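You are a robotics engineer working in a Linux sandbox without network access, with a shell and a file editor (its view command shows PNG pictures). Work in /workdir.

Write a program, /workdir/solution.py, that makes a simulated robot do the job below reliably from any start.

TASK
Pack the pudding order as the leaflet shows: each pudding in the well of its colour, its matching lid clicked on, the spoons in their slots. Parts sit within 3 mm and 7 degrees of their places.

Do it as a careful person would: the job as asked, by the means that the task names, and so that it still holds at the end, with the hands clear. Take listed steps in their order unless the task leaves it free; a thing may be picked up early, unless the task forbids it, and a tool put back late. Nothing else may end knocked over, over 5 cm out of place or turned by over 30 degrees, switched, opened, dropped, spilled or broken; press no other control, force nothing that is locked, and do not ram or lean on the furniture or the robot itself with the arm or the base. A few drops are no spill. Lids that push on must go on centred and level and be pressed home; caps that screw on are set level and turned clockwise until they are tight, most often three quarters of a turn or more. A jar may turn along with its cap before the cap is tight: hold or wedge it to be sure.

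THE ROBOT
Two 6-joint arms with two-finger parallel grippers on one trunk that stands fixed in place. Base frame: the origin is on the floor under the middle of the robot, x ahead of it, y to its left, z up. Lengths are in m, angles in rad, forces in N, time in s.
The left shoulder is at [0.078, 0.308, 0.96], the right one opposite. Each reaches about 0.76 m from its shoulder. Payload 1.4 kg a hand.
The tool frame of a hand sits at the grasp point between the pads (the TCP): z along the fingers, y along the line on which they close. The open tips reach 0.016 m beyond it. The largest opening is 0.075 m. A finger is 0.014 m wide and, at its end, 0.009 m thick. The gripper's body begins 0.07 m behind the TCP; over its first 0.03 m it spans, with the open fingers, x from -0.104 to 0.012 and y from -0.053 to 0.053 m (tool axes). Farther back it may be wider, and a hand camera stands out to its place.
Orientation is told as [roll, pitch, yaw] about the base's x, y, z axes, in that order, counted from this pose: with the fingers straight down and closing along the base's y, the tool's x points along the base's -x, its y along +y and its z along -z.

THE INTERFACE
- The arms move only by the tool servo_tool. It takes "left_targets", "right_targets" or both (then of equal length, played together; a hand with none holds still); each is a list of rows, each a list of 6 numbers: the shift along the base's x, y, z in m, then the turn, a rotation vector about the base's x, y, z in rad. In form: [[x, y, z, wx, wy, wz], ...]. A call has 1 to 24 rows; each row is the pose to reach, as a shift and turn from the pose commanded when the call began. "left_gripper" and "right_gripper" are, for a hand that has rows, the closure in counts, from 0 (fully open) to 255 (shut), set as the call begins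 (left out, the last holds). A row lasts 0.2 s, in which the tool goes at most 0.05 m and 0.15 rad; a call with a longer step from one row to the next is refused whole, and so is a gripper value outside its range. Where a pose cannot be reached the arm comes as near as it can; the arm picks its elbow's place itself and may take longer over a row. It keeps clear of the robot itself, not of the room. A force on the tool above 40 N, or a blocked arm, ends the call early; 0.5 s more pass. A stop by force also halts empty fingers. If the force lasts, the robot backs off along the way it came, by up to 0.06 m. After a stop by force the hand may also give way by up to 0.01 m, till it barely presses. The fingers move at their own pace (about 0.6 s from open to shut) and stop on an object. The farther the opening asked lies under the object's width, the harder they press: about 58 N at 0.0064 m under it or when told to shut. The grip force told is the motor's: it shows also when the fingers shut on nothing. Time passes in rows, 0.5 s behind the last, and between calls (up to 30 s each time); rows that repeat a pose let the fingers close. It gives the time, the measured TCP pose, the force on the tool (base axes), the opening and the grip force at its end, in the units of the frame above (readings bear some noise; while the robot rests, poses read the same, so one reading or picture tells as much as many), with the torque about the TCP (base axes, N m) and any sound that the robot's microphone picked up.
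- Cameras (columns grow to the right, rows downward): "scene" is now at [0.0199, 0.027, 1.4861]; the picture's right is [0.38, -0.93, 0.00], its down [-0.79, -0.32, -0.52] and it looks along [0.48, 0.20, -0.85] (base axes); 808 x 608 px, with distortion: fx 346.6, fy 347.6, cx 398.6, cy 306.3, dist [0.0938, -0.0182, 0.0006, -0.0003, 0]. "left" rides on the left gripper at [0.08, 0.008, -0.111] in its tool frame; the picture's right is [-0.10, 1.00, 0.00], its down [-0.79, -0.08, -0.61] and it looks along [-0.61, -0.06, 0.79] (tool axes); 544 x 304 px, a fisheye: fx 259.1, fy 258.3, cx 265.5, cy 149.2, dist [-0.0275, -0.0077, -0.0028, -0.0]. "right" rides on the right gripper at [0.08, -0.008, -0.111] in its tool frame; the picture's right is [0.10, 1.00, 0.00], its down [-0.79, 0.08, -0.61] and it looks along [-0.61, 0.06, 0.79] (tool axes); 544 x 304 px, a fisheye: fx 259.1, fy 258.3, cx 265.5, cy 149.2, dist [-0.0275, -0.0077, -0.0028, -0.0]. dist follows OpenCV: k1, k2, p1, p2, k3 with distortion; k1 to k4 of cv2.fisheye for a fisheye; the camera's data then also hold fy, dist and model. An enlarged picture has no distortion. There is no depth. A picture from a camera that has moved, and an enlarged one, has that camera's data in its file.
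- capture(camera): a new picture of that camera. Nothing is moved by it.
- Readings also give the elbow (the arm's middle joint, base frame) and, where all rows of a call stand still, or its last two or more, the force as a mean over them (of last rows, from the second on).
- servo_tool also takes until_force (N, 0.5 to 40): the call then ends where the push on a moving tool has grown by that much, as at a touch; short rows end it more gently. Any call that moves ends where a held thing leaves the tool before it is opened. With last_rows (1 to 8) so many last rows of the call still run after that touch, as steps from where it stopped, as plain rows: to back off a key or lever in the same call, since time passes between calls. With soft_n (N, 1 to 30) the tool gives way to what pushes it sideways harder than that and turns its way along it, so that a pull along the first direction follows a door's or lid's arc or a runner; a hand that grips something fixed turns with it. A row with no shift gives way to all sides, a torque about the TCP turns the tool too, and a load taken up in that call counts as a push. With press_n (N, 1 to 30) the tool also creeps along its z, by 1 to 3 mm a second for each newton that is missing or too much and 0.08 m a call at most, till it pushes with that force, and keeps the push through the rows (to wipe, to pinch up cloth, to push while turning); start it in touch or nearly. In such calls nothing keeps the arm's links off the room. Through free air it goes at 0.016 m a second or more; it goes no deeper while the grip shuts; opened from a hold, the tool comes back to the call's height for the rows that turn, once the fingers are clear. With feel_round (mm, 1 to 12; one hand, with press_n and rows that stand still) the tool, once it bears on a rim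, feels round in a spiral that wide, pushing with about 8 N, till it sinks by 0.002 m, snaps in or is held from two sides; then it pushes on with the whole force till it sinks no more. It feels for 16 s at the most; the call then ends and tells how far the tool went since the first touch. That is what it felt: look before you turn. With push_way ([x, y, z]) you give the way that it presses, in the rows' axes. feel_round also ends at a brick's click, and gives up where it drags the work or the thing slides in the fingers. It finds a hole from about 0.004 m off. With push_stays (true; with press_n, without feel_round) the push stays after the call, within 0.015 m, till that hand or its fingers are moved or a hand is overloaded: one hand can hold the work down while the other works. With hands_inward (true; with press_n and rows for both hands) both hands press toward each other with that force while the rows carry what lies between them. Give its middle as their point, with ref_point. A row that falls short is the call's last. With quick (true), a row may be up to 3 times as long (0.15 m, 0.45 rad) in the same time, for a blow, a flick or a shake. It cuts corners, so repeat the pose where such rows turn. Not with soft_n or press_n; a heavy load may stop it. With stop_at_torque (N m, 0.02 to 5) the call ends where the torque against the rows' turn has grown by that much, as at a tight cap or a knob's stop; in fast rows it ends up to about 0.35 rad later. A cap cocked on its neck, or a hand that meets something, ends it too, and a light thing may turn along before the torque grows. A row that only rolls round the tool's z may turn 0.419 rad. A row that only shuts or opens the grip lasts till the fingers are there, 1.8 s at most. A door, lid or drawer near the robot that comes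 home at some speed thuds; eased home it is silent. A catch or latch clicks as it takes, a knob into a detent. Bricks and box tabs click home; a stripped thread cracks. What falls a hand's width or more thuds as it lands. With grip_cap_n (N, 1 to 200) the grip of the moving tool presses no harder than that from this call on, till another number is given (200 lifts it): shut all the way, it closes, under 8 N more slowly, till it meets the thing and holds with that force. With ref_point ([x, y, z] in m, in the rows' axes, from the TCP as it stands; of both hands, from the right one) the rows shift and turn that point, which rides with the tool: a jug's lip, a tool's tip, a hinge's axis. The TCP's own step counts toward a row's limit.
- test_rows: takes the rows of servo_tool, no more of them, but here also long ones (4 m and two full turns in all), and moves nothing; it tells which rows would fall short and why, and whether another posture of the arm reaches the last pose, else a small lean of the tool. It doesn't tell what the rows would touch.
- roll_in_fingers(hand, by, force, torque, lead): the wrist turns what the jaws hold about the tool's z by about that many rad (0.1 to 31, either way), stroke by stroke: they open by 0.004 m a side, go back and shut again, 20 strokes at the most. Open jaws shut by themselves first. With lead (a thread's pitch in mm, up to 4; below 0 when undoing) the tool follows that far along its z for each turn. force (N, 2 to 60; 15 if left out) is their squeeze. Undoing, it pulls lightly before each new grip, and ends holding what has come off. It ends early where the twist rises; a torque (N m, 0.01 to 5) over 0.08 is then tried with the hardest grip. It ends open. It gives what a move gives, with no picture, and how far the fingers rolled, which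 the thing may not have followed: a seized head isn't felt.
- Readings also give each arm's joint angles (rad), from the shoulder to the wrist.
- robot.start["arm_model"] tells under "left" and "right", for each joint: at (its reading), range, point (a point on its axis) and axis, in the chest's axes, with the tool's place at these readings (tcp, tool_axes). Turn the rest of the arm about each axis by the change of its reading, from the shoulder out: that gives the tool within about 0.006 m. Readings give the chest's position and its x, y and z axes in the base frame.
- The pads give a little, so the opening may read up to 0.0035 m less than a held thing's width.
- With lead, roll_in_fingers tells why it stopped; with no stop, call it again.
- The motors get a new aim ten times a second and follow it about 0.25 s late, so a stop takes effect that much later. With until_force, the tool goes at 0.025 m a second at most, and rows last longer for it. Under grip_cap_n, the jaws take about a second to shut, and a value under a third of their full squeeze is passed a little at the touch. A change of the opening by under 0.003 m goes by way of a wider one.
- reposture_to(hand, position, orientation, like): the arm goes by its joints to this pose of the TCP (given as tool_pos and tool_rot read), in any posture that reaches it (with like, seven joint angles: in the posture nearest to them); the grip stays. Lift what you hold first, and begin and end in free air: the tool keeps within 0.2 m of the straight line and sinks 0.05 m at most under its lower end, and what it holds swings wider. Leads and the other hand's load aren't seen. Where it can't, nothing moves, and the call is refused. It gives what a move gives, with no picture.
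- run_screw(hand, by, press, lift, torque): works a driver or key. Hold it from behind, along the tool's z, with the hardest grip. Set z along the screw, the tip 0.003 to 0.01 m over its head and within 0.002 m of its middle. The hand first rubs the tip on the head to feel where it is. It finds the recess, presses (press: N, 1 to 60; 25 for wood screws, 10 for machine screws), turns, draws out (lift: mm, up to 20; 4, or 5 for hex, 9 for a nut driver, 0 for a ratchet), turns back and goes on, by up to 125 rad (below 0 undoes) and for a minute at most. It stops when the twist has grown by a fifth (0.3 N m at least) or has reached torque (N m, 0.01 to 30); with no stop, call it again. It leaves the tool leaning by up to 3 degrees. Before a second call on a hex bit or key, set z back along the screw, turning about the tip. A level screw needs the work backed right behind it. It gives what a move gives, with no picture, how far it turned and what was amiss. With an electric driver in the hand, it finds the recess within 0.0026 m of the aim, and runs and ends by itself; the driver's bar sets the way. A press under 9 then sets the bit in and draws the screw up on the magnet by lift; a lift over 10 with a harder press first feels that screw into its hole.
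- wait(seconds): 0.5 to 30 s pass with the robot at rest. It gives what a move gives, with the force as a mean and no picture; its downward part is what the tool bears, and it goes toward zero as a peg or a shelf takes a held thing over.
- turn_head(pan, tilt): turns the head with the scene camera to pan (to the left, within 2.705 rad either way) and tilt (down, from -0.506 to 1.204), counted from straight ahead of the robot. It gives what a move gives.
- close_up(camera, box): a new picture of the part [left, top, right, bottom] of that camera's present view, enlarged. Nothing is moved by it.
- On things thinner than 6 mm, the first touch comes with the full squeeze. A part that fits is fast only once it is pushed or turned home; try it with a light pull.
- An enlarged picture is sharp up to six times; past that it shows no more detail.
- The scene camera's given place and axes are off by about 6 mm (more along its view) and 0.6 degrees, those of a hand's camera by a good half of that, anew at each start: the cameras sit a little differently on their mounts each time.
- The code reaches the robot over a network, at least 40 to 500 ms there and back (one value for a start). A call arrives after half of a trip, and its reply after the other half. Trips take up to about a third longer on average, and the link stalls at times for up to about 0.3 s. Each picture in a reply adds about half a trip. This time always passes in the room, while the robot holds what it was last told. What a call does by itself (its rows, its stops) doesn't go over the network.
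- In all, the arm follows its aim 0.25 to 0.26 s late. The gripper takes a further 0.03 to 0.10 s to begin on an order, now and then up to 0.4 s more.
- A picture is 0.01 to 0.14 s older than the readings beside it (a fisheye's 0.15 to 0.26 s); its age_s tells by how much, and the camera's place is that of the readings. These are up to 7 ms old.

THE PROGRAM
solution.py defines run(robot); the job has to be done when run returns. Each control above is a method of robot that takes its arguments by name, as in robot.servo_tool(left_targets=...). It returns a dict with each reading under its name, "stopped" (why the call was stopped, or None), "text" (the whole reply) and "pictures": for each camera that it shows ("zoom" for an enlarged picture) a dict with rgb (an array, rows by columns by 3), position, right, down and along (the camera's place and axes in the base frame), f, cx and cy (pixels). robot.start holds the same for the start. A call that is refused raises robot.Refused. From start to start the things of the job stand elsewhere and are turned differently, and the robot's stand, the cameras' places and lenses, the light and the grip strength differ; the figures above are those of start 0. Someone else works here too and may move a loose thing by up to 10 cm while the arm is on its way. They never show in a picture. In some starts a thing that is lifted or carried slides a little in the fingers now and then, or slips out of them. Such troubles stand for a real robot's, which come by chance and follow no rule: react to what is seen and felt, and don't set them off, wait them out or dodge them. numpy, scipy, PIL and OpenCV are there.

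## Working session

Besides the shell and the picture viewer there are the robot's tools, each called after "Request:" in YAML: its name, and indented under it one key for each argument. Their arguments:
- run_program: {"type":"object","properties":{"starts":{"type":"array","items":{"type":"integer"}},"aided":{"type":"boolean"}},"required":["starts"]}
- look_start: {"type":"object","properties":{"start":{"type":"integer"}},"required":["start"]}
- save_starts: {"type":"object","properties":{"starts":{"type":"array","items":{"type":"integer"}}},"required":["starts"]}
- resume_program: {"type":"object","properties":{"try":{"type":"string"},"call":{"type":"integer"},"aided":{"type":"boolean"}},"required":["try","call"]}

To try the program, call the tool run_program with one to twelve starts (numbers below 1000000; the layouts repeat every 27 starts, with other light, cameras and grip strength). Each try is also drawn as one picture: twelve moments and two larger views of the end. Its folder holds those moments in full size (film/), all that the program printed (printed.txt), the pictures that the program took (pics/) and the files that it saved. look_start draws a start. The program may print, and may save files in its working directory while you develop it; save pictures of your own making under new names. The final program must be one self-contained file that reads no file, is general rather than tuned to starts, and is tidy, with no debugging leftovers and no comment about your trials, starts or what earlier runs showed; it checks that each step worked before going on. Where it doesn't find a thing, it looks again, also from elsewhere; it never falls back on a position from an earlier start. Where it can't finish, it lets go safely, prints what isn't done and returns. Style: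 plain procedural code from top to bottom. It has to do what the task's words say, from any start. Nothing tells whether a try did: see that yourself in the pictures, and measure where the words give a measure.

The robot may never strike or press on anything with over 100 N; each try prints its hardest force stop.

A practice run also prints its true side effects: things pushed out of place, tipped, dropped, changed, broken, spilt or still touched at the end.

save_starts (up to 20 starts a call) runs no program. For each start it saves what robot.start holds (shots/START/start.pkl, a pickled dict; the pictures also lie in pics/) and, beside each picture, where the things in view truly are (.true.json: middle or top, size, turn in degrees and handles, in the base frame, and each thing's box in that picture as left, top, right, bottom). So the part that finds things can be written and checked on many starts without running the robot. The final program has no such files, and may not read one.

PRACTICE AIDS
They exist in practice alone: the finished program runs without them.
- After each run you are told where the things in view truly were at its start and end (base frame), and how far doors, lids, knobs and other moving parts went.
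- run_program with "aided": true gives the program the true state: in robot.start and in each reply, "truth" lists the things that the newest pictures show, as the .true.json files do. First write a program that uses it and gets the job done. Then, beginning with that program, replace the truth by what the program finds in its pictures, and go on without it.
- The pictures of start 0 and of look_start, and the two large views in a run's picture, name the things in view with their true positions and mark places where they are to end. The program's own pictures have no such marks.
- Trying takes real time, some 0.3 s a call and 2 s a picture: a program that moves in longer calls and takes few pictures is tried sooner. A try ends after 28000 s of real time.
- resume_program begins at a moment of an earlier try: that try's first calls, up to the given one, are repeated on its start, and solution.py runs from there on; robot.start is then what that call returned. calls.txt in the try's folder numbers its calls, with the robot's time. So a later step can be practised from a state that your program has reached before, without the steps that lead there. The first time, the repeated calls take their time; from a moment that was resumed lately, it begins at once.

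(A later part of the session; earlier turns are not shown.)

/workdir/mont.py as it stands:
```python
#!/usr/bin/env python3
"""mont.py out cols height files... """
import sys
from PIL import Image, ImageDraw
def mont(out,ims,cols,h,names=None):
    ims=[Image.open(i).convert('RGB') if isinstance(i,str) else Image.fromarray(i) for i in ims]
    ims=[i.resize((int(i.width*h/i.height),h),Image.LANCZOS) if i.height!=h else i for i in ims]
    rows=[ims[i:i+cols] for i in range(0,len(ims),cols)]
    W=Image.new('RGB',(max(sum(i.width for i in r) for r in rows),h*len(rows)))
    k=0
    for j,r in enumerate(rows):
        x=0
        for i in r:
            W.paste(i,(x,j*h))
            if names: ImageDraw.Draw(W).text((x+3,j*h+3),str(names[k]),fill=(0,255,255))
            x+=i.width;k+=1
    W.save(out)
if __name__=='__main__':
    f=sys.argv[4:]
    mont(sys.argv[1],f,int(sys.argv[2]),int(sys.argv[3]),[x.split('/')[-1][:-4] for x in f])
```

View /workdir/tmp/a.png

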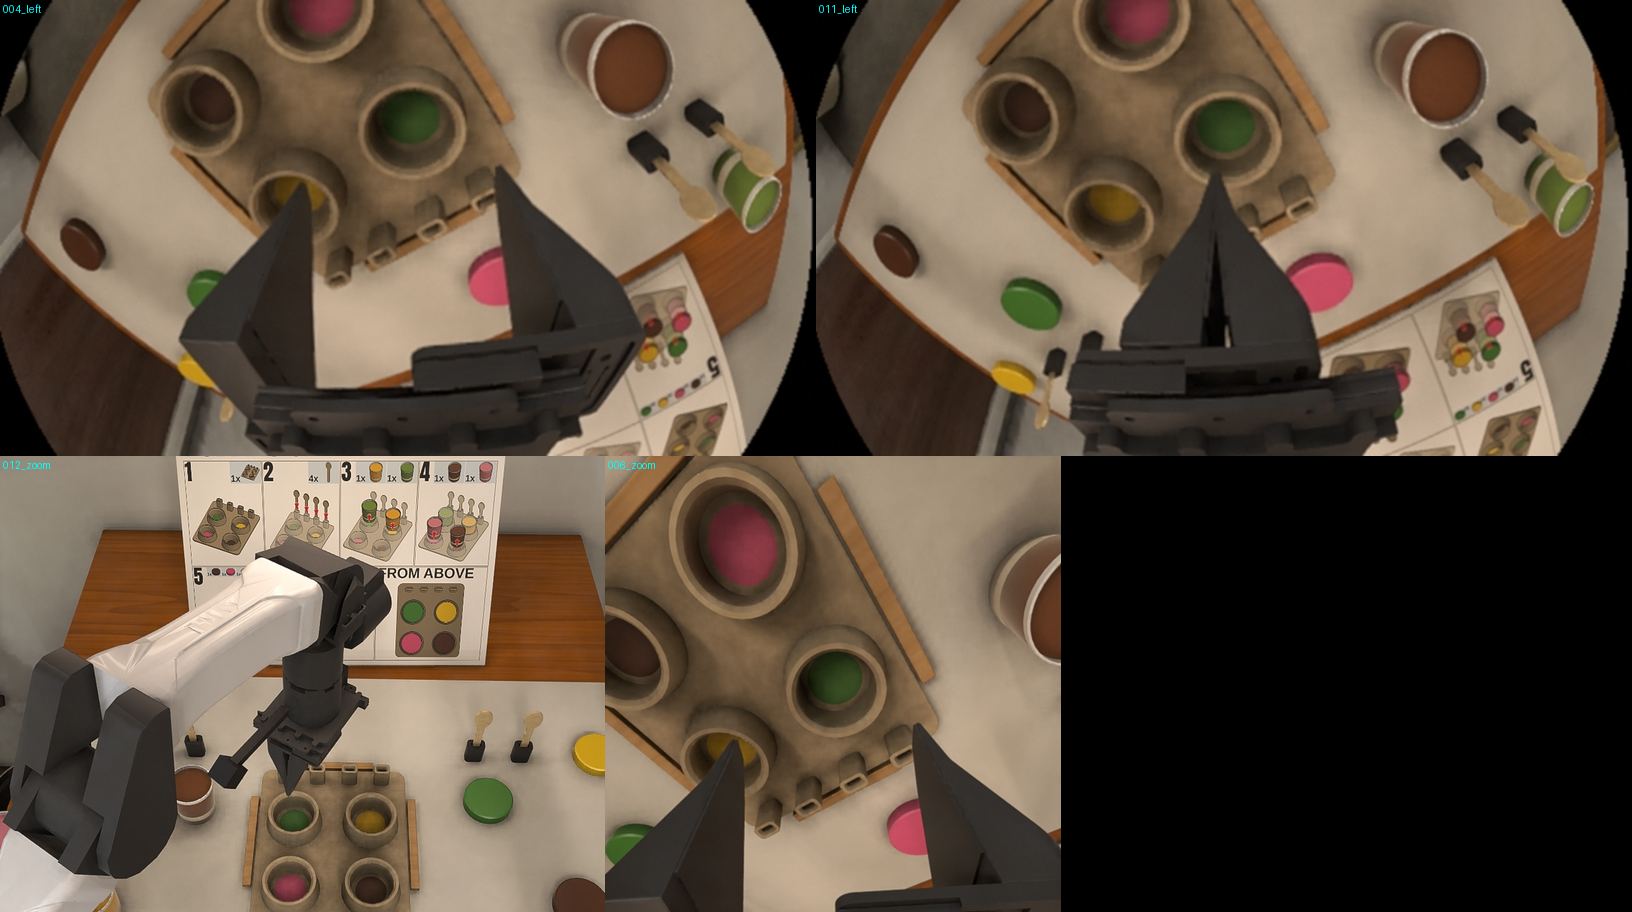

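```bash
cd /workdir; cat > xlib.py <<'EOF'
import numpy as np, time, pickle, cv2
from scipy.spatial.transform import Rotation as Rot
DOWN=np.diag([-1.,1.,-1.])
def rotv(v): return Rot.from_rotvec(v).as_matrix()
def logv(R): return Rot.from_matrix(R).as_rotvec()
def rpy2R(r): return Rot.from_euler('xyz',r).as_matrix()@DOWN
def ori(az,tilt,roll=0):
    return rotv([0,0,np.radians(az)])@rotv([0,-np.radians(tilt),0])@rotv([0,0,np.radians(roll)])@DOWN
class X:
    def __init__(s,robot):
        s.robot=robot; s.r=robot.start; s.log=[]; s.cam={k:dict(v) for k,v in robot.start['pictures'].items()}
    def pose(s,h): return np.array(s.r[h+'_tool_pos']),rpy2R(s.r[h+'_tool_rot'])
    def go(s,h,p,R=None,grip=None,step=0.03,hold=0,**kw):
        p0,R0=s.pose(h)
        if R is None: R=R0
        d=np.array(p)-p0; w=logv(R@R0.T)
        n=int(max(1,np.ceil(np.linalg.norm(d)/step),np.ceil(np.linalg.norm(w)/0.12)))
        n=min(n,24-hold)
        rows=[list(np.r_[d,w]*min(1,(i+1)/n)) for i in range(n+hold)]
        a={h+'_targets':rows}
        if grip is not None: a[h+'_gripper']=grip
        r=s.robot.servo_tool(**a,**kw); s.r=r
        p1,R1=s.pose(h)
        print('go',h,np.round(p,4),'err',np.round((p1-p)*1000,1),np.round(np.degrees(logv(R1@R.T)),1),'F',r[h+'_wrist_force'],'w',r[h+'_gripper_width'],r[h+'_finger_force'],r['stopped'],r['time'],[ (k,v) for k,v in r.items() if k not in s.robot.start and 'mean' not in k])
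        return r
    def zoom(s,cam,box,tag=''):
        r=s.robot.close_up(camera=cam,box=[int(b) for b in box]); z=r['pictures']['zoom']
        s.log.append(dict(cam=cam,box=box,tag=tag,pic=z,r={k:v for k,v in s.r.items() if k not in('pictures','text')}))
        return z
    def cap(s,cam,tag=''):
        r=s.robot.capture(camera=cam); z=r['pictures'][cam]
        s.log.append(dict(cam=cam,box=None,tag=tag,pic=z,r={k:v for k,v in s.r.items() if k not in('pictures','text')}))
        return z
    def save(s): pickle.dump(s.log,open('log.pkl','wb'))
EOF
cat > mk.sh <<'EOF'
#!/bin/bash
cat xlib.py - > solution.py
EOF
chmod +x mk.sh; ./mk.sh <<'EOF'
def run(robot):
    x=X(robot)
    x.zoom('scene',[325,295,460,396],'carrier')
    # gripper views
    x.go('left',[0.35,0.15,1.05],ori(-30,30))
    x.go('left',[0.30,0.0,1.10],ori(-90,90,0)); x.go('left',[0.30,0.0,1.10],ori(-90,90,0))
    x.zoom('scene',[150,150,500,420],'grip')
    x.go('left',[0.30,0.0,1.10],ori(-90,90,-35)); x.zoom('scene',[150,150,500,420],'grip')
    x.go('left',[0.30,0.0,1.10],ori(-90,90,55)); x.zoom('scene',[150,150,500,420],'grip')
    x.go('left',[0.30,0.0,1.10],ori(-90,90,-35),grip=255,hold=4); x.zoom('scene',[150,150,500,420],'grip')
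    x.go('left',[0.35,0.15,1.0],ori(-30,20),grip=0)
    for p,o,boxes in [([0.49,0.03,0.85],ori(-25,5,25),[[90,0,440,200],[165,70,365,200]]),
                ([0.50,0.03,0.83],ori(-25,25,20),[[90,0,440,200],[165,50,365,180]]),
                ([0.44,0.05,0.90],ori(-25,-10,0),[[90,0,440,200]]),
                ([0.46,0.02,0.86],ori(-25,0,-65),[[90,0,440,200],[165,70,365,200]]),
                ([0.53,0.22,0.90],ori(-10,20,10),[[150,0,380,160]]),
                ([0.51,0.25,0.845],ori(-5,45,5),[[165,0,365,160]]),
                ([0.57,0.30,0.87],ori(0,25,0),[[165,0,365,160]]),
                ]:
        x.go('left',p,o); x.go('left',p,o)
        for b in boxes: x.zoom('left',b)
    x.go('left',[0.35,0.3,1.0],ori(0,0))
    x.go('right',[0.40,-0.2,0.95],ori(10,0))
    for p,o,boxes in [([0.49,-0.181,0.80],ori(15,0,0),[[165,20,365,180]]),
                ([0.46,-0.19,0.80],ori(15,30,0),[[165,20,365,180]]),
                ([0.46,-0.19,0.90],ori(15,20,0),[[165,20,365,180]]),
                ([0.45,-0.02,0.88],ori(35,10,0),[[90,0,440,200]]),
                ]:
        x.go('right',p,o); x.go('right',p,o)
        for b in boxes: x.zoom('right',b)
    x.save()
EOF
```

```text
(no output)
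```

Request:
run_program:
  starts: [2]

```text
start 2: the program ran to its end; ended at 80 s after 50 calls; force stops 0; side effects: none; picture: runs/005_start2/film.png
truly, at the start (base frame, m): matcha pudding middle [0.639, 0.281, 0.778], turned -78.0 degrees; mango pudding middle [0.332, 0.265, 0.778], turned 60.0 degrees; berry pudding middle [0.403, 0.379, 0.778], turned -49.0 degrees; cocoa pudding middle [0.472, 0.177, 0.778], turned -117.0 degrees; birch spoon middle [0.56, 0.25, 0.795], turned -90.0 degrees; birch spoon middle [0.56, 0.19, 0.795], turned -90.0 degrees; birch spoon middle [0.56, -0.17, 0.795], turned -90.0 degrees; birch spoon middle [0.56, -0.23, 0.795], turned -90.0 degrees; green pudding lid middle [0.49, -0.181, 0.755], turned 175.0 degrees; yellow pudding lid middle [0.563, -0.329, 0.755], turned -118.0 degrees; pink pudding lid middle [0.612, 0.044, 0.755], turned -163.0 degrees; brown pudding lid middle [0.355, -0.27, 0.755], turned -90.0 degrees
truly, at the end (base frame, m): matcha pudding middle [0.639, 0.281, 0.778], turned -78.0 degrees; mango pudding middle [0.332, 0.265, 0.778], turned 60.0 degrees; berry pudding middle [0.403, 0.379, 0.778], turned -49.0 degrees; cocoa pudding middle [0.472, 0.177, 0.778], turned -117.0 degrees; birch spoon middle [0.56, 0.25, 0.795], turned -90.0 degrees; birch spoon middle [0.56, 0.19, 0.795], turned -90.0 degrees; birch spoon middle [0.56, -0.17, 0.795], turned -90.0 degrees; birch spoon middle [0.56, -0.23, 0.795], turned -87.0 degrees; green pudding lid middle [0.49, -0.181, 0.755], turned 175.0 degrees; yellow pudding lid middle [0.563, -0.329, 0.755], turned -118.0 degrees; pink pudding lid middle [0.612, 0.044, 0.755], turned -163.0 degrees; brown pudding lid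 middle [0.355, -0.27, 0.755], turned -90.0 degrees; pulp carrier middle [0.43, 0.01, 0.764], turned -90.0 degrees; pudding board middle [0.485, 0.01, 0.758], turned -90.0 degrees; pudding order leaflet middle [0.819, 0.008, 0.873], turned -89.0 degrees
.51  0.25  0.845] err [ 1.  -1.2  0.1] [-0.3  0.3  0.2] F [1.9, 0.1, 0.0] w 0.0749 0.0 None 51.5 [("left joints allow a turn about the tool's z of", [2.094, -1.92])]
go left [0.51  0.25  0.845] err [-0.5 -0.5  0.9] [ 0.1 -0.2 -0.1] F [3.5, 0.0, -2.0] w 0.0749 0.0 None 52.8 [("left joints allow a turn about the tool's z of", [2.094, -1.92])]
go left [0.57 0.3  0.87] err [-0.3  0.3  3. ] [-0.2 -0.5  0.2] F [-5.9, 0.4, -0.6] w 0.0749 0.1 None 55.2 [("left joints allow a turn about the tool's z of", [2.094, -2.094])]
go left [0.57 0.3  0.87] err [0.4 1.3 0.5] [ 0.1 -0.2  0. ] F [-6.4, -0.9, -0.1] w 0.0749 0.1 None 56.3 [("left joints allow a turn about the tool's z of", [2.094, -2.094])]
go left [0.35 0.3  1.  ] err [ 1.  -0.8 -2.9] [ 0.   0.2 -0.4] F [3.3, 0.9, 1.2] w 0.0749 0.1 None 59.9 [("left joints allow a turn about the tool's z of", [2.094, -2.094])]
go right [ 0.4  -0.2   0.95] err [-0.8  0.2 -0.1] [ 0.  -0.2  0. ] F [-3.7, -0.2, -1.9] w 0.0748 0.0 None 63.1 [("right joints allow a turn about the tool's z of", [1.92, -2.269])]
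go right [ 0.49  -0.181  0.8  ] err [-1.7  1.1  1.1] [-0.1  0.6  0. ] F [-7.3, -2.2, 1.0] w 0.0748 0.1 None 65.5 [("right joints allow a turn about the tool's z of", [2.094, -2.094])]
go right [ 0.49  -0.181  0.8  ] err [ 2.9 -0.1  0.9] [-0.  -0.4 -0.1] F [3.2, 0.7, -0.7] w 0.0748 0.0 None 66.7 [("right joints allow a turn about the tool's z of", [2.094, -2.094])]
go right [ 0.46 -0.19  0.8 ] err [-0.1 -1.2 -3.2] [-0.   0.1  0.1] F [4.3, 0.8, -1.0] w 0.0748 0.1 None 69.4 [("right joints allow a turn about the tool's z of", [2.094, -2.094])]
go right [ 0.46 -0.19  0.8 ] err [-0.9 -0.6 -1.4] [-0.   0.1  0.2] F [0.9, -0.5, -0.8] w 0.0748 0.0 None 70.6 [("right joints allow a turn about the tool's z of", [2.094, -2.094])]
go right [ 0.46 -0.19  0.9 ] err [-0.7 -0.1  0. ] [-0.   0.  -0.2] F [-3.4, -1.4, -1.4] w 0.0748 0.0 None 73.1 [("right joints allow a turn about the tool's z of", [2.094, -2.094])]
go right [ 0.46 -0.19  0.9 ] err [ 0.7 -0.4  1.9] [-0.1 -0.2 -0.2] F [-0.9, -0.2, -1.1] w 0.0748 0.0 None 74.5 [("right joints allow a turn about the tool's z of", [2.094, -2.094])]
go right [ 0.45 -0.02  0.88] err [ 0.5 -0.3  2. ] [ 0.3 -0.1  0. ] F [-5.1, -3.4, -1.6] w 0.0748 0.0 None 77.4 [("right joints allow a turn about the tool's z of", [2.094, -2.094])]
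go right [ 0.45 -0.02  0.88] err [0.4 0.7 0.4] [-0.   0.2  0.1] F [-1.9, -2.0, 0.3] w 0.0748 0.1 None 78.5 [("right joints allow a turn about the tool's z of", [2.094, -2.094])]
```

```bash
cd /workdir; ls runs/005_start2; python3 - <<'EOF'
import pickle
from mont import mont
L=pickle.load(open('runs/005_start2/log.pkl','rb'))
mont('tmp/a.png',[l['pic']['rgb'] for l in L[1:5]],2,500,list(range(1,5)))
mont('tmp/b.png',[l['pic']['rgb'] for l in L[5:]],5,380,list(range(5,len(L))))
EOF
```

```text
calls.txt
film
film.png
log.pkl
pics
printed.txt
solution.py
```

View /workdir/tmp/a.png

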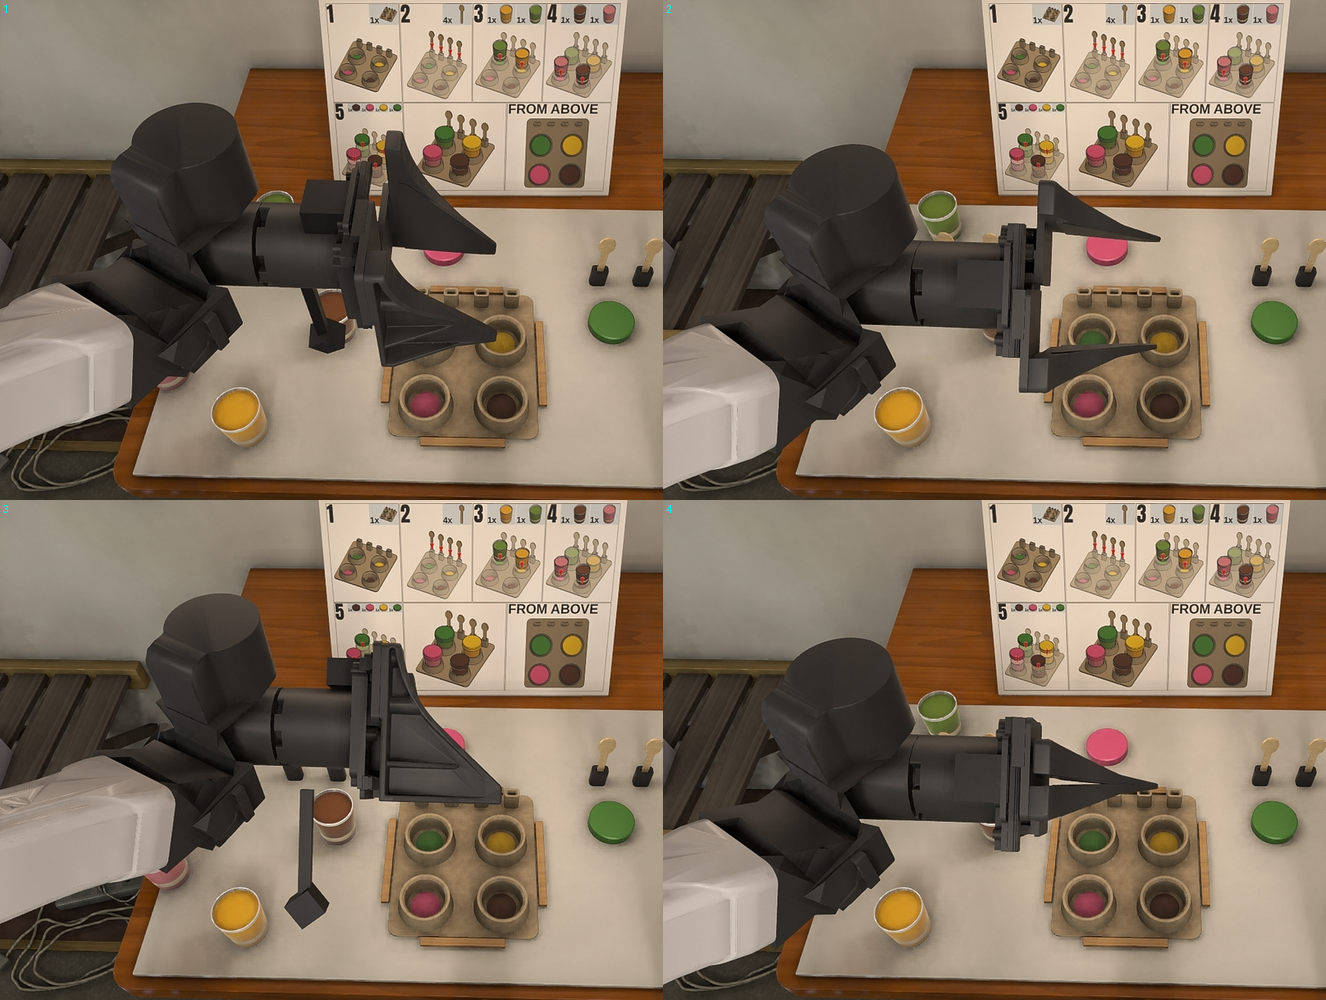

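View /workdir/tmp/b.png

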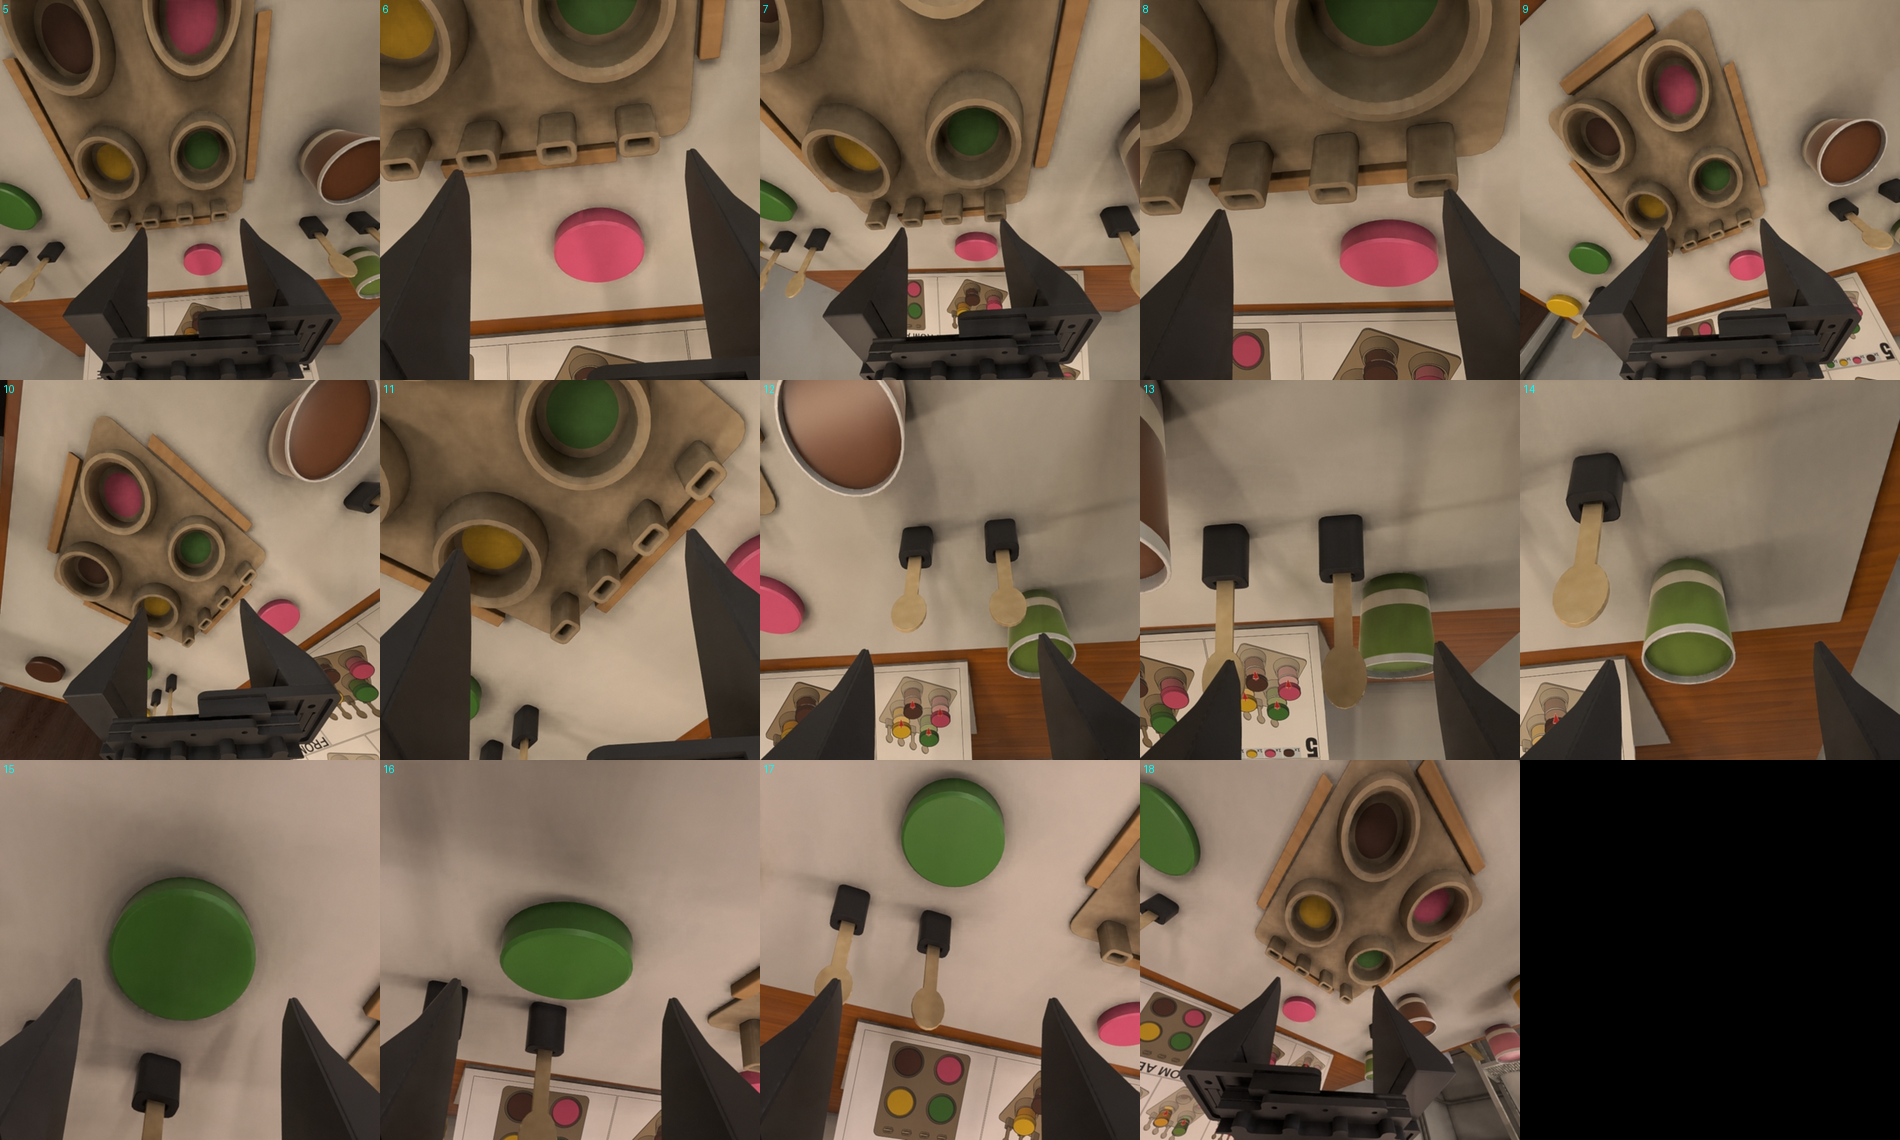

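```bash
cd /workdir; cat > meas.py <<'EOF'
import numpy as np, pickle, cv2
from xlib import *
def axes(p): return np.array([p['right'],p['down'],p['along']]).T
def ray(p,u,v): return axes(p)@np.array([(u-p['cx'])/p['f'],(v-p['cy'])/p['f'],1])
def ortho(p,org,ex,ey,xr,yr,res):
    xs=np.arange(xr[0],xr[1],res); ys=np.arange(yr[0],yr[1],res)
    P=np.array(org)+xs[None,:,None]*np.array(ex)+ys[:,None,None]*np.array(ey)
    c=(P-p['position'])@axes(p)
    u=(p['f']*c[...,0]/c[...,2]+p['cx']).astype('f4'); v=(p['f']*c[...,1]/c[...,2]+p['cy']).astype('f4')
    im=cv2.remap(p['rgb'],u,v,cv2.INTER_CUBIC)
    return im,xs,ys
def grid(im,xs,ys,step=0.01):
    im=im.copy(); res=xs[1]-xs[0]; ov=im.copy()
    for k in range(int(np.ceil(xs[0]/step)),int(xs[-1]/step)+1):
        i=int(round((k*step-xs[0])/res)); cv2.line(ov,(i,0),(i,len(ys)),(0,255,255) if k else (255,0,0),1); cv2.putText(im,str(int(round(k*step*1000))),(i+1,10),0,0.33,(255,255,0))
    for k in range(int(np.ceil(ys[0]/step)),int(ys[-1]/step)+1):
        i=int(round((k*step-ys[0])/res)); cv2.line(ov,(0,i),(len(xs),i),(0,255,255) if k else (255,0,0),1); cv2.putText(im,str(int(round(k*step*1000))),(0,i-1),0,0.33,(255,255,0))
    return (0.7*im+0.3*ov).astype('u1')
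EOF
python3 - <<'EOF'
from meas import *
from mont import mont
L=pickle.load(open('runs/005_start2/log.pkl','rb'))
a=grid(*ortho(L[0]['pic'],[0.43,0.01,0.78],[0,-1,0],[-1,0,0],(-0.11,0.11),(-0.125,0.125),0.0003))
ims=[a]
for k,ax,off in ((3,0,0.04),(4,1,0)):
    l=L[k]; p=np.array(l['r']['left_tool_pos']); R=rpy2R(l['r']['left_tool_rot'])
    sgn=np.sign((l['pic']['position']-p)@R[:,1-ax])
    im,xs,ys=ortho(l['pic'],p+R[:,1-ax]*off*sgn,R[:,ax],R[:,2],(-0.11,0.11) if ax==0 else (-0.06,0.06),(-0.22,0.03),0.0003)
    ims.append(grid((255*(im/255.)**0.6).astype('u1'),xs,ys))
mont('tmp/a.png',ims,3,834)
EOF
```

```text
(no output)
```

View /workdir/tmp/a.png

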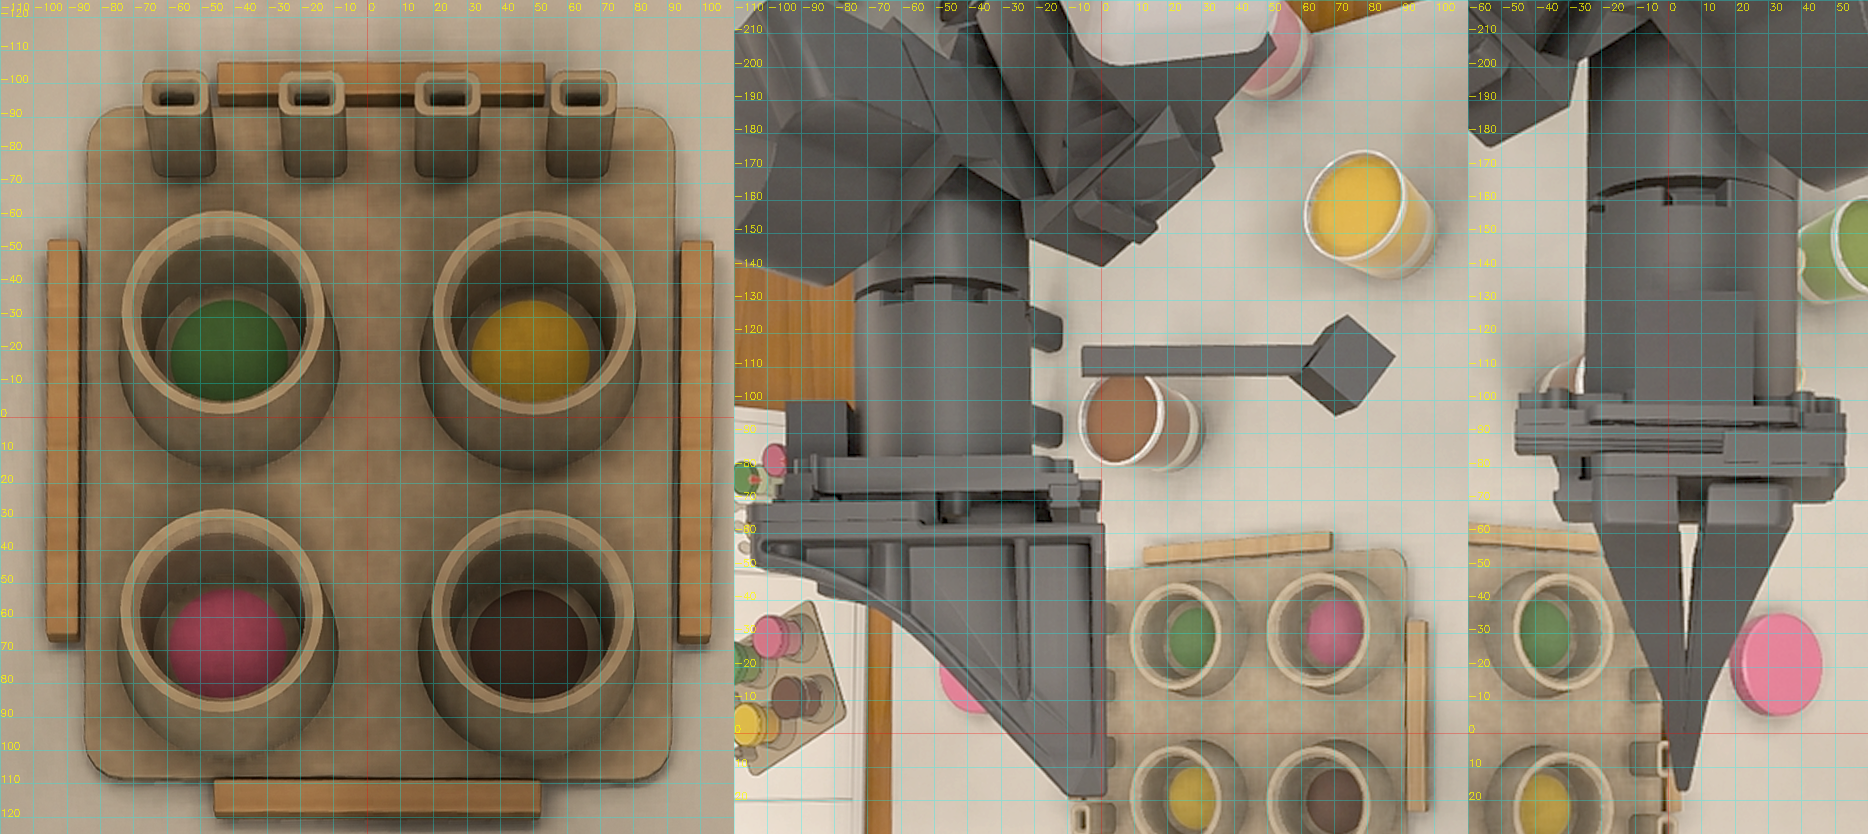

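```bash
cd /workdir; cat > geofit.py <<'EOF'
import numpy as np, pickle, cv2
from xlib import *
from meas import axes
from scipy.optimize import least_squares
def prep(p):
    return cv2.GaussianBlur(np.log(p['rgb'].astype('f4')+8),(0,0),0.8)
def proj(p,at,ax,P):
    c=(P-at)@ax
    return p['f']*c[:,:2]/np.maximum(c[:,2:],1e-3)+[p['cx'],p['cy']]
def ring(c,r,n,sign=1,w=(1,1,1)):
    a=np.arange(n)*2*np.pi/n; o=np.c_[np.cos(a),np.sin(a),0*a]
    return np.c_[np.array(c)+r*o, np.c_[-np.sin(a),np.cos(a),0*a], sign*o, np.tile(w,(n,1))]
def seg(a,b,n,out,w=(1,1,1)):
    a=np.array(a,float);b=np.array(b,float);t=(np.arange(n)+.5)[:,None]/n
    return np.c_[a+(b-a)*t,np.tile((b-a)/np.linalg.norm(b-a),(n,1)),np.tile(out,(n,1)),np.tile(w,(n,1))]
def rect(c,hx,hy,cut,nx,ny,sign=1,w=(1,1,1)):
    x,y,z=c
    return np.vstack([seg((x+s*hx,y-hy+cut,z),(x+s*hx,y+hy-cut,z),ny,(s*sign,0,0),w) for s in(1,-1)]+[seg((x-hx+cut,y+s*hy,z),(x+hx-cut,y+s*hy,z),nx,(0,s*sign,0),w) for s in(1,-1)])
def edges(img,uv,nrm,W,reach,bias=None):
    s=np.arange(-reach-1,reach+1.01,0.5,dtype='f4'); t=np.c_[-nrm[:,1],nrm[:,0]]
    prof=0
    for k in(-1.5,0,1.5):
        q=(uv[:,None]+k*t[:,None]+s[None,:,None]*nrm[:,None]).astype('f4')
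        prof=prof+cv2.remap(img,q[...,0],q[...,1],cv2.INTER_LINEAR,borderMode=cv2.BORDER_REPLICATE)/3
    g=prof[:,:-2]-prof[:,2:]; s=s[1:-1]
    n=np.linalg.norm(W,axis=1,keepdims=True)
    sc=np.where(n>0,np.einsum('nkc,nc->nk',g,W/np.maximum(n,1e-9)),np.linalg.norm(g,axis=2))
    pk=(sc[:,1:-1]>=sc[:,:-2])&(sc[:,1:-1]>sc[:,2:])
    v=np.where(pk,np.maximum(sc[:,1:-1],0)**0.5*np.exp(-0.5*(s[1:-1]/(0.7*reach))**2),0)
    i=v.argmax(1)+1; r=np.arange(len(uv)); a,b,c=sc[r,i-1],sc[r,i],sc[r,i+1]
    return s[i]+0.25*(a-c)/np.minimum(a-2*b+c,-1e-6), np.where(v.max(1)>0,b,0)
def assoc(p,img,at,ax,M,reach,solid=None,thr=0.025):
    uv=proj(p,at,ax,M[:,:3]); t=proj(p,at,ax,M[:,:3]+1e-4*M[:,3:6])-uv; t/=np.linalg.norm(t,axis=1,keepdims=True)+1e-12
    n=np.c_[-t[:,1],t[:,0]]; o=proj(p,at,ax,M[:,:3]+1e-4*M[:,6:9])-uv; n*=np.sign((n*o).sum(1))[:,None]
    H,W=img.shape[:2]; ok=(uv>4).all(1)&(uv[:,0]<W-5)&(uv[:,1]<H-5)
    if solid is not None:
        d=at-M[:,:3]; d/=np.linalg.norm(d,axis=1,keepdims=True)
        Q=M[:,None,:3]+d[:,None]*np.arange(0.002,0.09,0.0015)[None,:,None]
        ok&=~solid(Q).any(1)
    off,st=edges(img,uv,n,M[:,9:12],reach)
    return uv+off[:,None]*n,n,ok&(st>thr),uv,ok
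def draw(p,uv,ok,tgt,good,k=2):
    im=cv2.resize(p['rgb'],None,fx=k,fy=k,interpolation=cv2.INTER_CUBIC)
    for u,o,t,g in zip(uv,ok,tgt,good):
        if o: cv2.circle(im,tuple(np.round((u+.5)*k-.5).astype(int).tolist()),1,(0,255,255) if g and np.linalg.norm(u-t)<1 else (255,0,0),-1)
    return im
def bundle(views,model,g0,fixed,solid=None,reaches=(5,4,3,2.5,2.5),sig=0.003):
    names=[k for k in g0 if k not in fixed]; g=dict(g0)
    x=np.r_[[g[k] for k in names],np.zeros(6*len(views))]; x0=x.copy(); n=len(names)
    def unpack(x):
        g=dict(g0); g.update(zip(names,x[:n]))
        return g,[(v['at']+x[n+6*i:n+6*i+3],rotv(x[n+6*i+3:n+6*i+6])@v['ax']) for i,v in enumerate(views)]
    for reach in reaches:
        g,ps=unpack(x)
        A=[assoc(v['pic'],v['img'],at,ax,model(g,v['at']),reach,solid and (lambda Q:solid(g,Q))) for v,(at,ax) in zip(views,ps)]
        def res(x):
            g,ps=unpack(x); out=[(x[:n]-x0[:n])/sig,x[n:]*np.tile([30,30,30,5,5,5],len(views))]
            for v,(at,ax),(t,nr,good,_,_) in zip(views,ps,A):
                out.append((((proj(v['pic'],at,ax,model(g,v['at'])[:,:3])-t)*nr).sum(1))[good])
            return np.concatenate(out)
        s=least_squares(res,x,loss='cauchy',f_scale=reach/5,x_scale=1e-3,max_nfev=15); x=s.x
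    g,ps=unpack(x)
    for v,(at,ax) in zip(views,ps): v['at'],v['ax']=at,ax
    A=[assoc(v['pic'],v['img'],at,ax,model(g,at),3,solid and (lambda Q:solid(g,Q))) for v,(at,ax) in zip(views,ps)]
    for v,(t,nr,good,uv,ok) in zip(views,A):
        v['draw']=draw(v['pic'],uv,ok,t,good); e=np.linalg.norm(t-uv,axis=1); v['inl']=(good&(e<1)).sum()/max(ok.sum(),1); v['med']=np.median(e[good])
    return g
def shift_search(v,M,pivot,solid=None,span=40):
    p=v['pic']; img=v['img']; best=(-1,)
    gx=cv2.Sobel(img,cv2.CV_32F,1,0)/8; gy=cv2.Sobel(img,cv2.CV_32F,0,1)/8
    gx=cv2.GaussianBlur(gx,(0,0),1.5);gy=cv2.GaussianBlur(gy,(0,0),1.5)
    H,W=img.shape[:2]; d=np.arange(-span,span+1,2)
    for rot in np.radians([-6,-4,-2,0,2,4,6]):
      for sc in(-0.008,-0.004,0,0.004,0.008):
        dirn=(pivot-v['at'])/np.linalg.norm(pivot-v['at'])
        ax=rotv(dirn*rot)@v['ax']; at=v['at']+sc*dirn
        t,n,good,uv,ok=assoc(p,img,at,ax,M,2,solid)
        uv=uv[ok][::2];n=n[ok][::2];w=M[ok,9:12][::2]
        U=np.clip(uv[:,0,None,None]+d[None,None,:],0,W-1).astype(int);V=np.clip(uv[:,1,None,None]+d[None,:,None],0,H-1).astype(int)
        gr=-(gx[V,U]*n[:,0,None,None,None]+gy[V,U]*n[:,1,None,None,None]); nw=np.linalg.norm(w,axis=1)
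        S=np.where(nw[:,None,None]>0,np.einsum('nijc,nc->nij',gr,w/np.maximum(nw,1e-9)[:,None]),np.linalg.norm(gr,axis=3))
        S=np.tanh(S/0.03).mean(0); i,j=np.unravel_index(S.argmax(),S.shape)
        if S.max()>best[0]: best=(S.max(),at,ax,d[j],d[i])
    _,at,ax,du,dv=best
    u=proj(p,at,ax,pivot[None])[0]; a=np.r_[(u-[p['cx'],p['cy']])/p['f'],1]; b=np.r_[(u+[du,dv]-[p['cx'],p['cy']])/p['f'],1]
    v['at']=at; v['ax']=ax@rotv(np.cross(b/np.linalg.norm(b),a/np.linalg.norm(a))); return best[0]
def mkview(l,org):
    p=l['pic']; U,_,Vt=np.linalg.svd(axes(p))
    return dict(pic=p,img=prep(p),at=p['position']-org,ax=U@Vt,l=l,at0=p['position']-org,ax0=U@Vt)
EOF
cat > fit_carrier.py <<'EOF'
from geofit import *
from mont import mont
L=pickle.load(open('runs/005_start2/log.pkl','rb'))
g0=dict(wy=0.045,wb=0.026,wf=-0.062,hz=0.026,ro=0.030,ri=0.025,rd=0.017,zd=0.004,sx=0.089,sz=0.032,s1=0.02,s2=0.06,ox=0.0065,oy=0.0095,ix=0.0037,iy=0.0067,px=0.1025,px2=0.1025,py=0.09,pz=0.003,rb=0.033)
COL=[(-.5,.5,-.1),(.7,.3,-1),(.6,-.6,.3),(-.4,-.7,-.6)]
def model(g,at):
    M=[]
    for (x,y),w in zip([(g['wb'],g['wy']),(g['wb'],-g['wy']),(g['wf'],g['wy']),(g['wf'],-g['wy'])],COL):
        M+=[ring((x,y,g['hz']),g['ro'],48),ring((x,y,g['hz']),g['ri'],48,-1),ring((x,y,g['zd']),g['rd'],24,1,w)]
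    for y in(g['s1'],g['s2'],-g['s1'],-g['s2']):
        M+=[rect((g['sx'],y,g['sz']),g['ox'],g['oy'],0.004,3,6),rect((g['sx'],y,g['sz']),g['ix'],g['iy'],0.0015,3,6,-1)]
    M.append(rect(((g['px']-g['px2'])/2,0,g['pz']),(g['px']+g['px2'])/2,g['py'],0.014,30,30,1,(0,0,0)))
    M=np.vstack(M); return M
def solid(g,Q):
    x,y,z=Q[...,0],np.abs(Q[...,1]),Q[...,2]
    r=np.minimum(np.hypot(x-g['wb'],y-g['wy']),np.hypot(x-g['wf'],y-g['wy']))
    s=(r>g['ri']-0.001*(z<g['hz']-0.004))&(r<g['ro']+(g['hz']-z)*0.13)&(z<g['hz'])
    s|=(np.abs(x-g['sx'])<g['ox'])&(np.minimum(np.abs(y-g['s1']),np.abs(y-g['s2']))<g['oy'])&(z<g['sz'])
    s|=(z<0.009)&(((np.abs(y-0.097)<0.006)&(np.abs(x)<0.064))|((np.abs(np.abs(x)-0.109)<0.006)&(y<0.052)))
    return s
org=np.array([0.43,0.01,0.748])
V=[mkview(L[i],org) for i in(0,5,6,7,8,9,10,11,18)]
for v in V: print(shift_search(v,model(g0,None),np.array([0.03,0,0.025]),lambda Q:solid(g0,Q)))
for v in V: bundle([v],model,g0,list(g0),solid,reaches=(8,6,4))
g=bundle(V,model,g0,['py','px','sz'],solid,reaches=(6,5,4,3,2.5,2.5))
print({k:round(v*1000,2) for k,v in g.items()})
for v in V:
    l=v['l']; out=''
    if l['cam']!='scene':
        h=l['cam']; p=np.array(l['r'][h+'_tool_pos'])-org; R=rpy2R(l['r'][h+'_tool_rot']); D=v['ax']@v['ax0'].T
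        out=(np.round((v['at']+D@(p-v['at0'])-p)*1000,1),np.round(np.degrees(logv(D)),2),np.round(np.degrees(R.T@logv(D)),2),l['r'][h+'_joint angles'])
    else: out=(np.round((v['at']-v['at0'])*1000,1),np.round(np.degrees(logv(v['ax']@v['ax0'].T)),2))
    print(l['cam'],round(v['inl'],2),round(v['med'],2),*out)
mont('tmp/a.png',[V[i]['draw'] for i in(0,1,4,7)],2,760)
EOF
time python3 fit_carrier.py
```

```text
0.7566425138910268
0.7205310020270981
0.7002408933514839
0.5852623906615598
0.4628259142868639
0.7432795350748295
0.7376434375448297
0.6980394433783368
0.654010907490625
{'wy': np.float64(46.24), 'wb': np.float64(25.33), 'wf': np.float64(-63.15), 'hz': np.float64(25.16), 'ro': np.float64(30.6), 'ri': np.float64(24.57), 'rd': np.float64(17.95), 'zd': np.float64(4.22), 'sx': np.float64(87.38), 'sz': 32.0, 's1': np.float64(20.11), 's2': np.float64(60.37), 'ox': np.float64(6.45), 'oy': np.float64(9.79), 'ix': np.float64(3.46), 'iy': np.float64(7.07), 'px': 102.5, 'px2': np.float64(104.29), 'py': 90.0, 'pz': np.float64(4.36), 'rb': np.float64(33.0)}
scene 0.69 0.3 [ 1.4 -2.6 -8.8] [0.32 0.26 0.3 ]
left 0.76 0.25 [-3.6  6.1  1.5] [ 1.68  0.42 -0.27] [-1.64  0.46  0.41] [0.517, 1.278, 0.0, 0.272, 1.492, 1.585, 0.497]
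left 0.79 0.18 [-3.9  6.   1.5] [ 1.77  0.37 -0.22] [-1.74  0.41  0.37] [0.517, 1.278, 0.0, 0.272, 1.492, 1.585, 0.497]
left 0.66 0.23 [-2.4  5.8  0.2] [ 1.72  0.55 -0.11] [-1.52  0.74  0.64] [0.525, 0.813, 0.0, 1.335, 0.581, 1.607, 0.44]
left 0.64 0.29 [-2.7  5.7  0. ] [ 1.78  0.41 -0.05] [-1.61  0.6   0.63] [0.525, 0.813, 0.0, 1.335, 0.581, 1.607, 0.44]
left 0.77 0.27 [-0.4  5.1  2.6] [ 1.46  0.22 -0.26] [-1.3   0.69  0.28] [0.545, 1.155, 0.0, 0.45, 1.504, 1.552, 0.211]
left 0.78 0.3 [0.4 6.1 2.6] [ 1.22  0.04 -0.2 ] [-0.76  0.95  0.22] [0.609, 1.182, 0.0, 0.419, 1.504, 1.56, -0.253]
left 0.71 0.27 [0.2 5.9 2.3] [ 1.25  0.07 -0.21] [-0.75  0.99  0.24] [0.609, 1.182, 0.0, 0.419, 1.504, 1.56, -0.253]
right 0.74 0.33 [-5.1  2.8  4.6] [ 0.69 -2.14 -0.64] [ 0.77 -2.15  0.51] [0.621, 0.927, 0.0, 0.86, 1.183, 1.571, 0.009]
real	6m25.278s
user	5m38.022s
sys	0m2.553s
```

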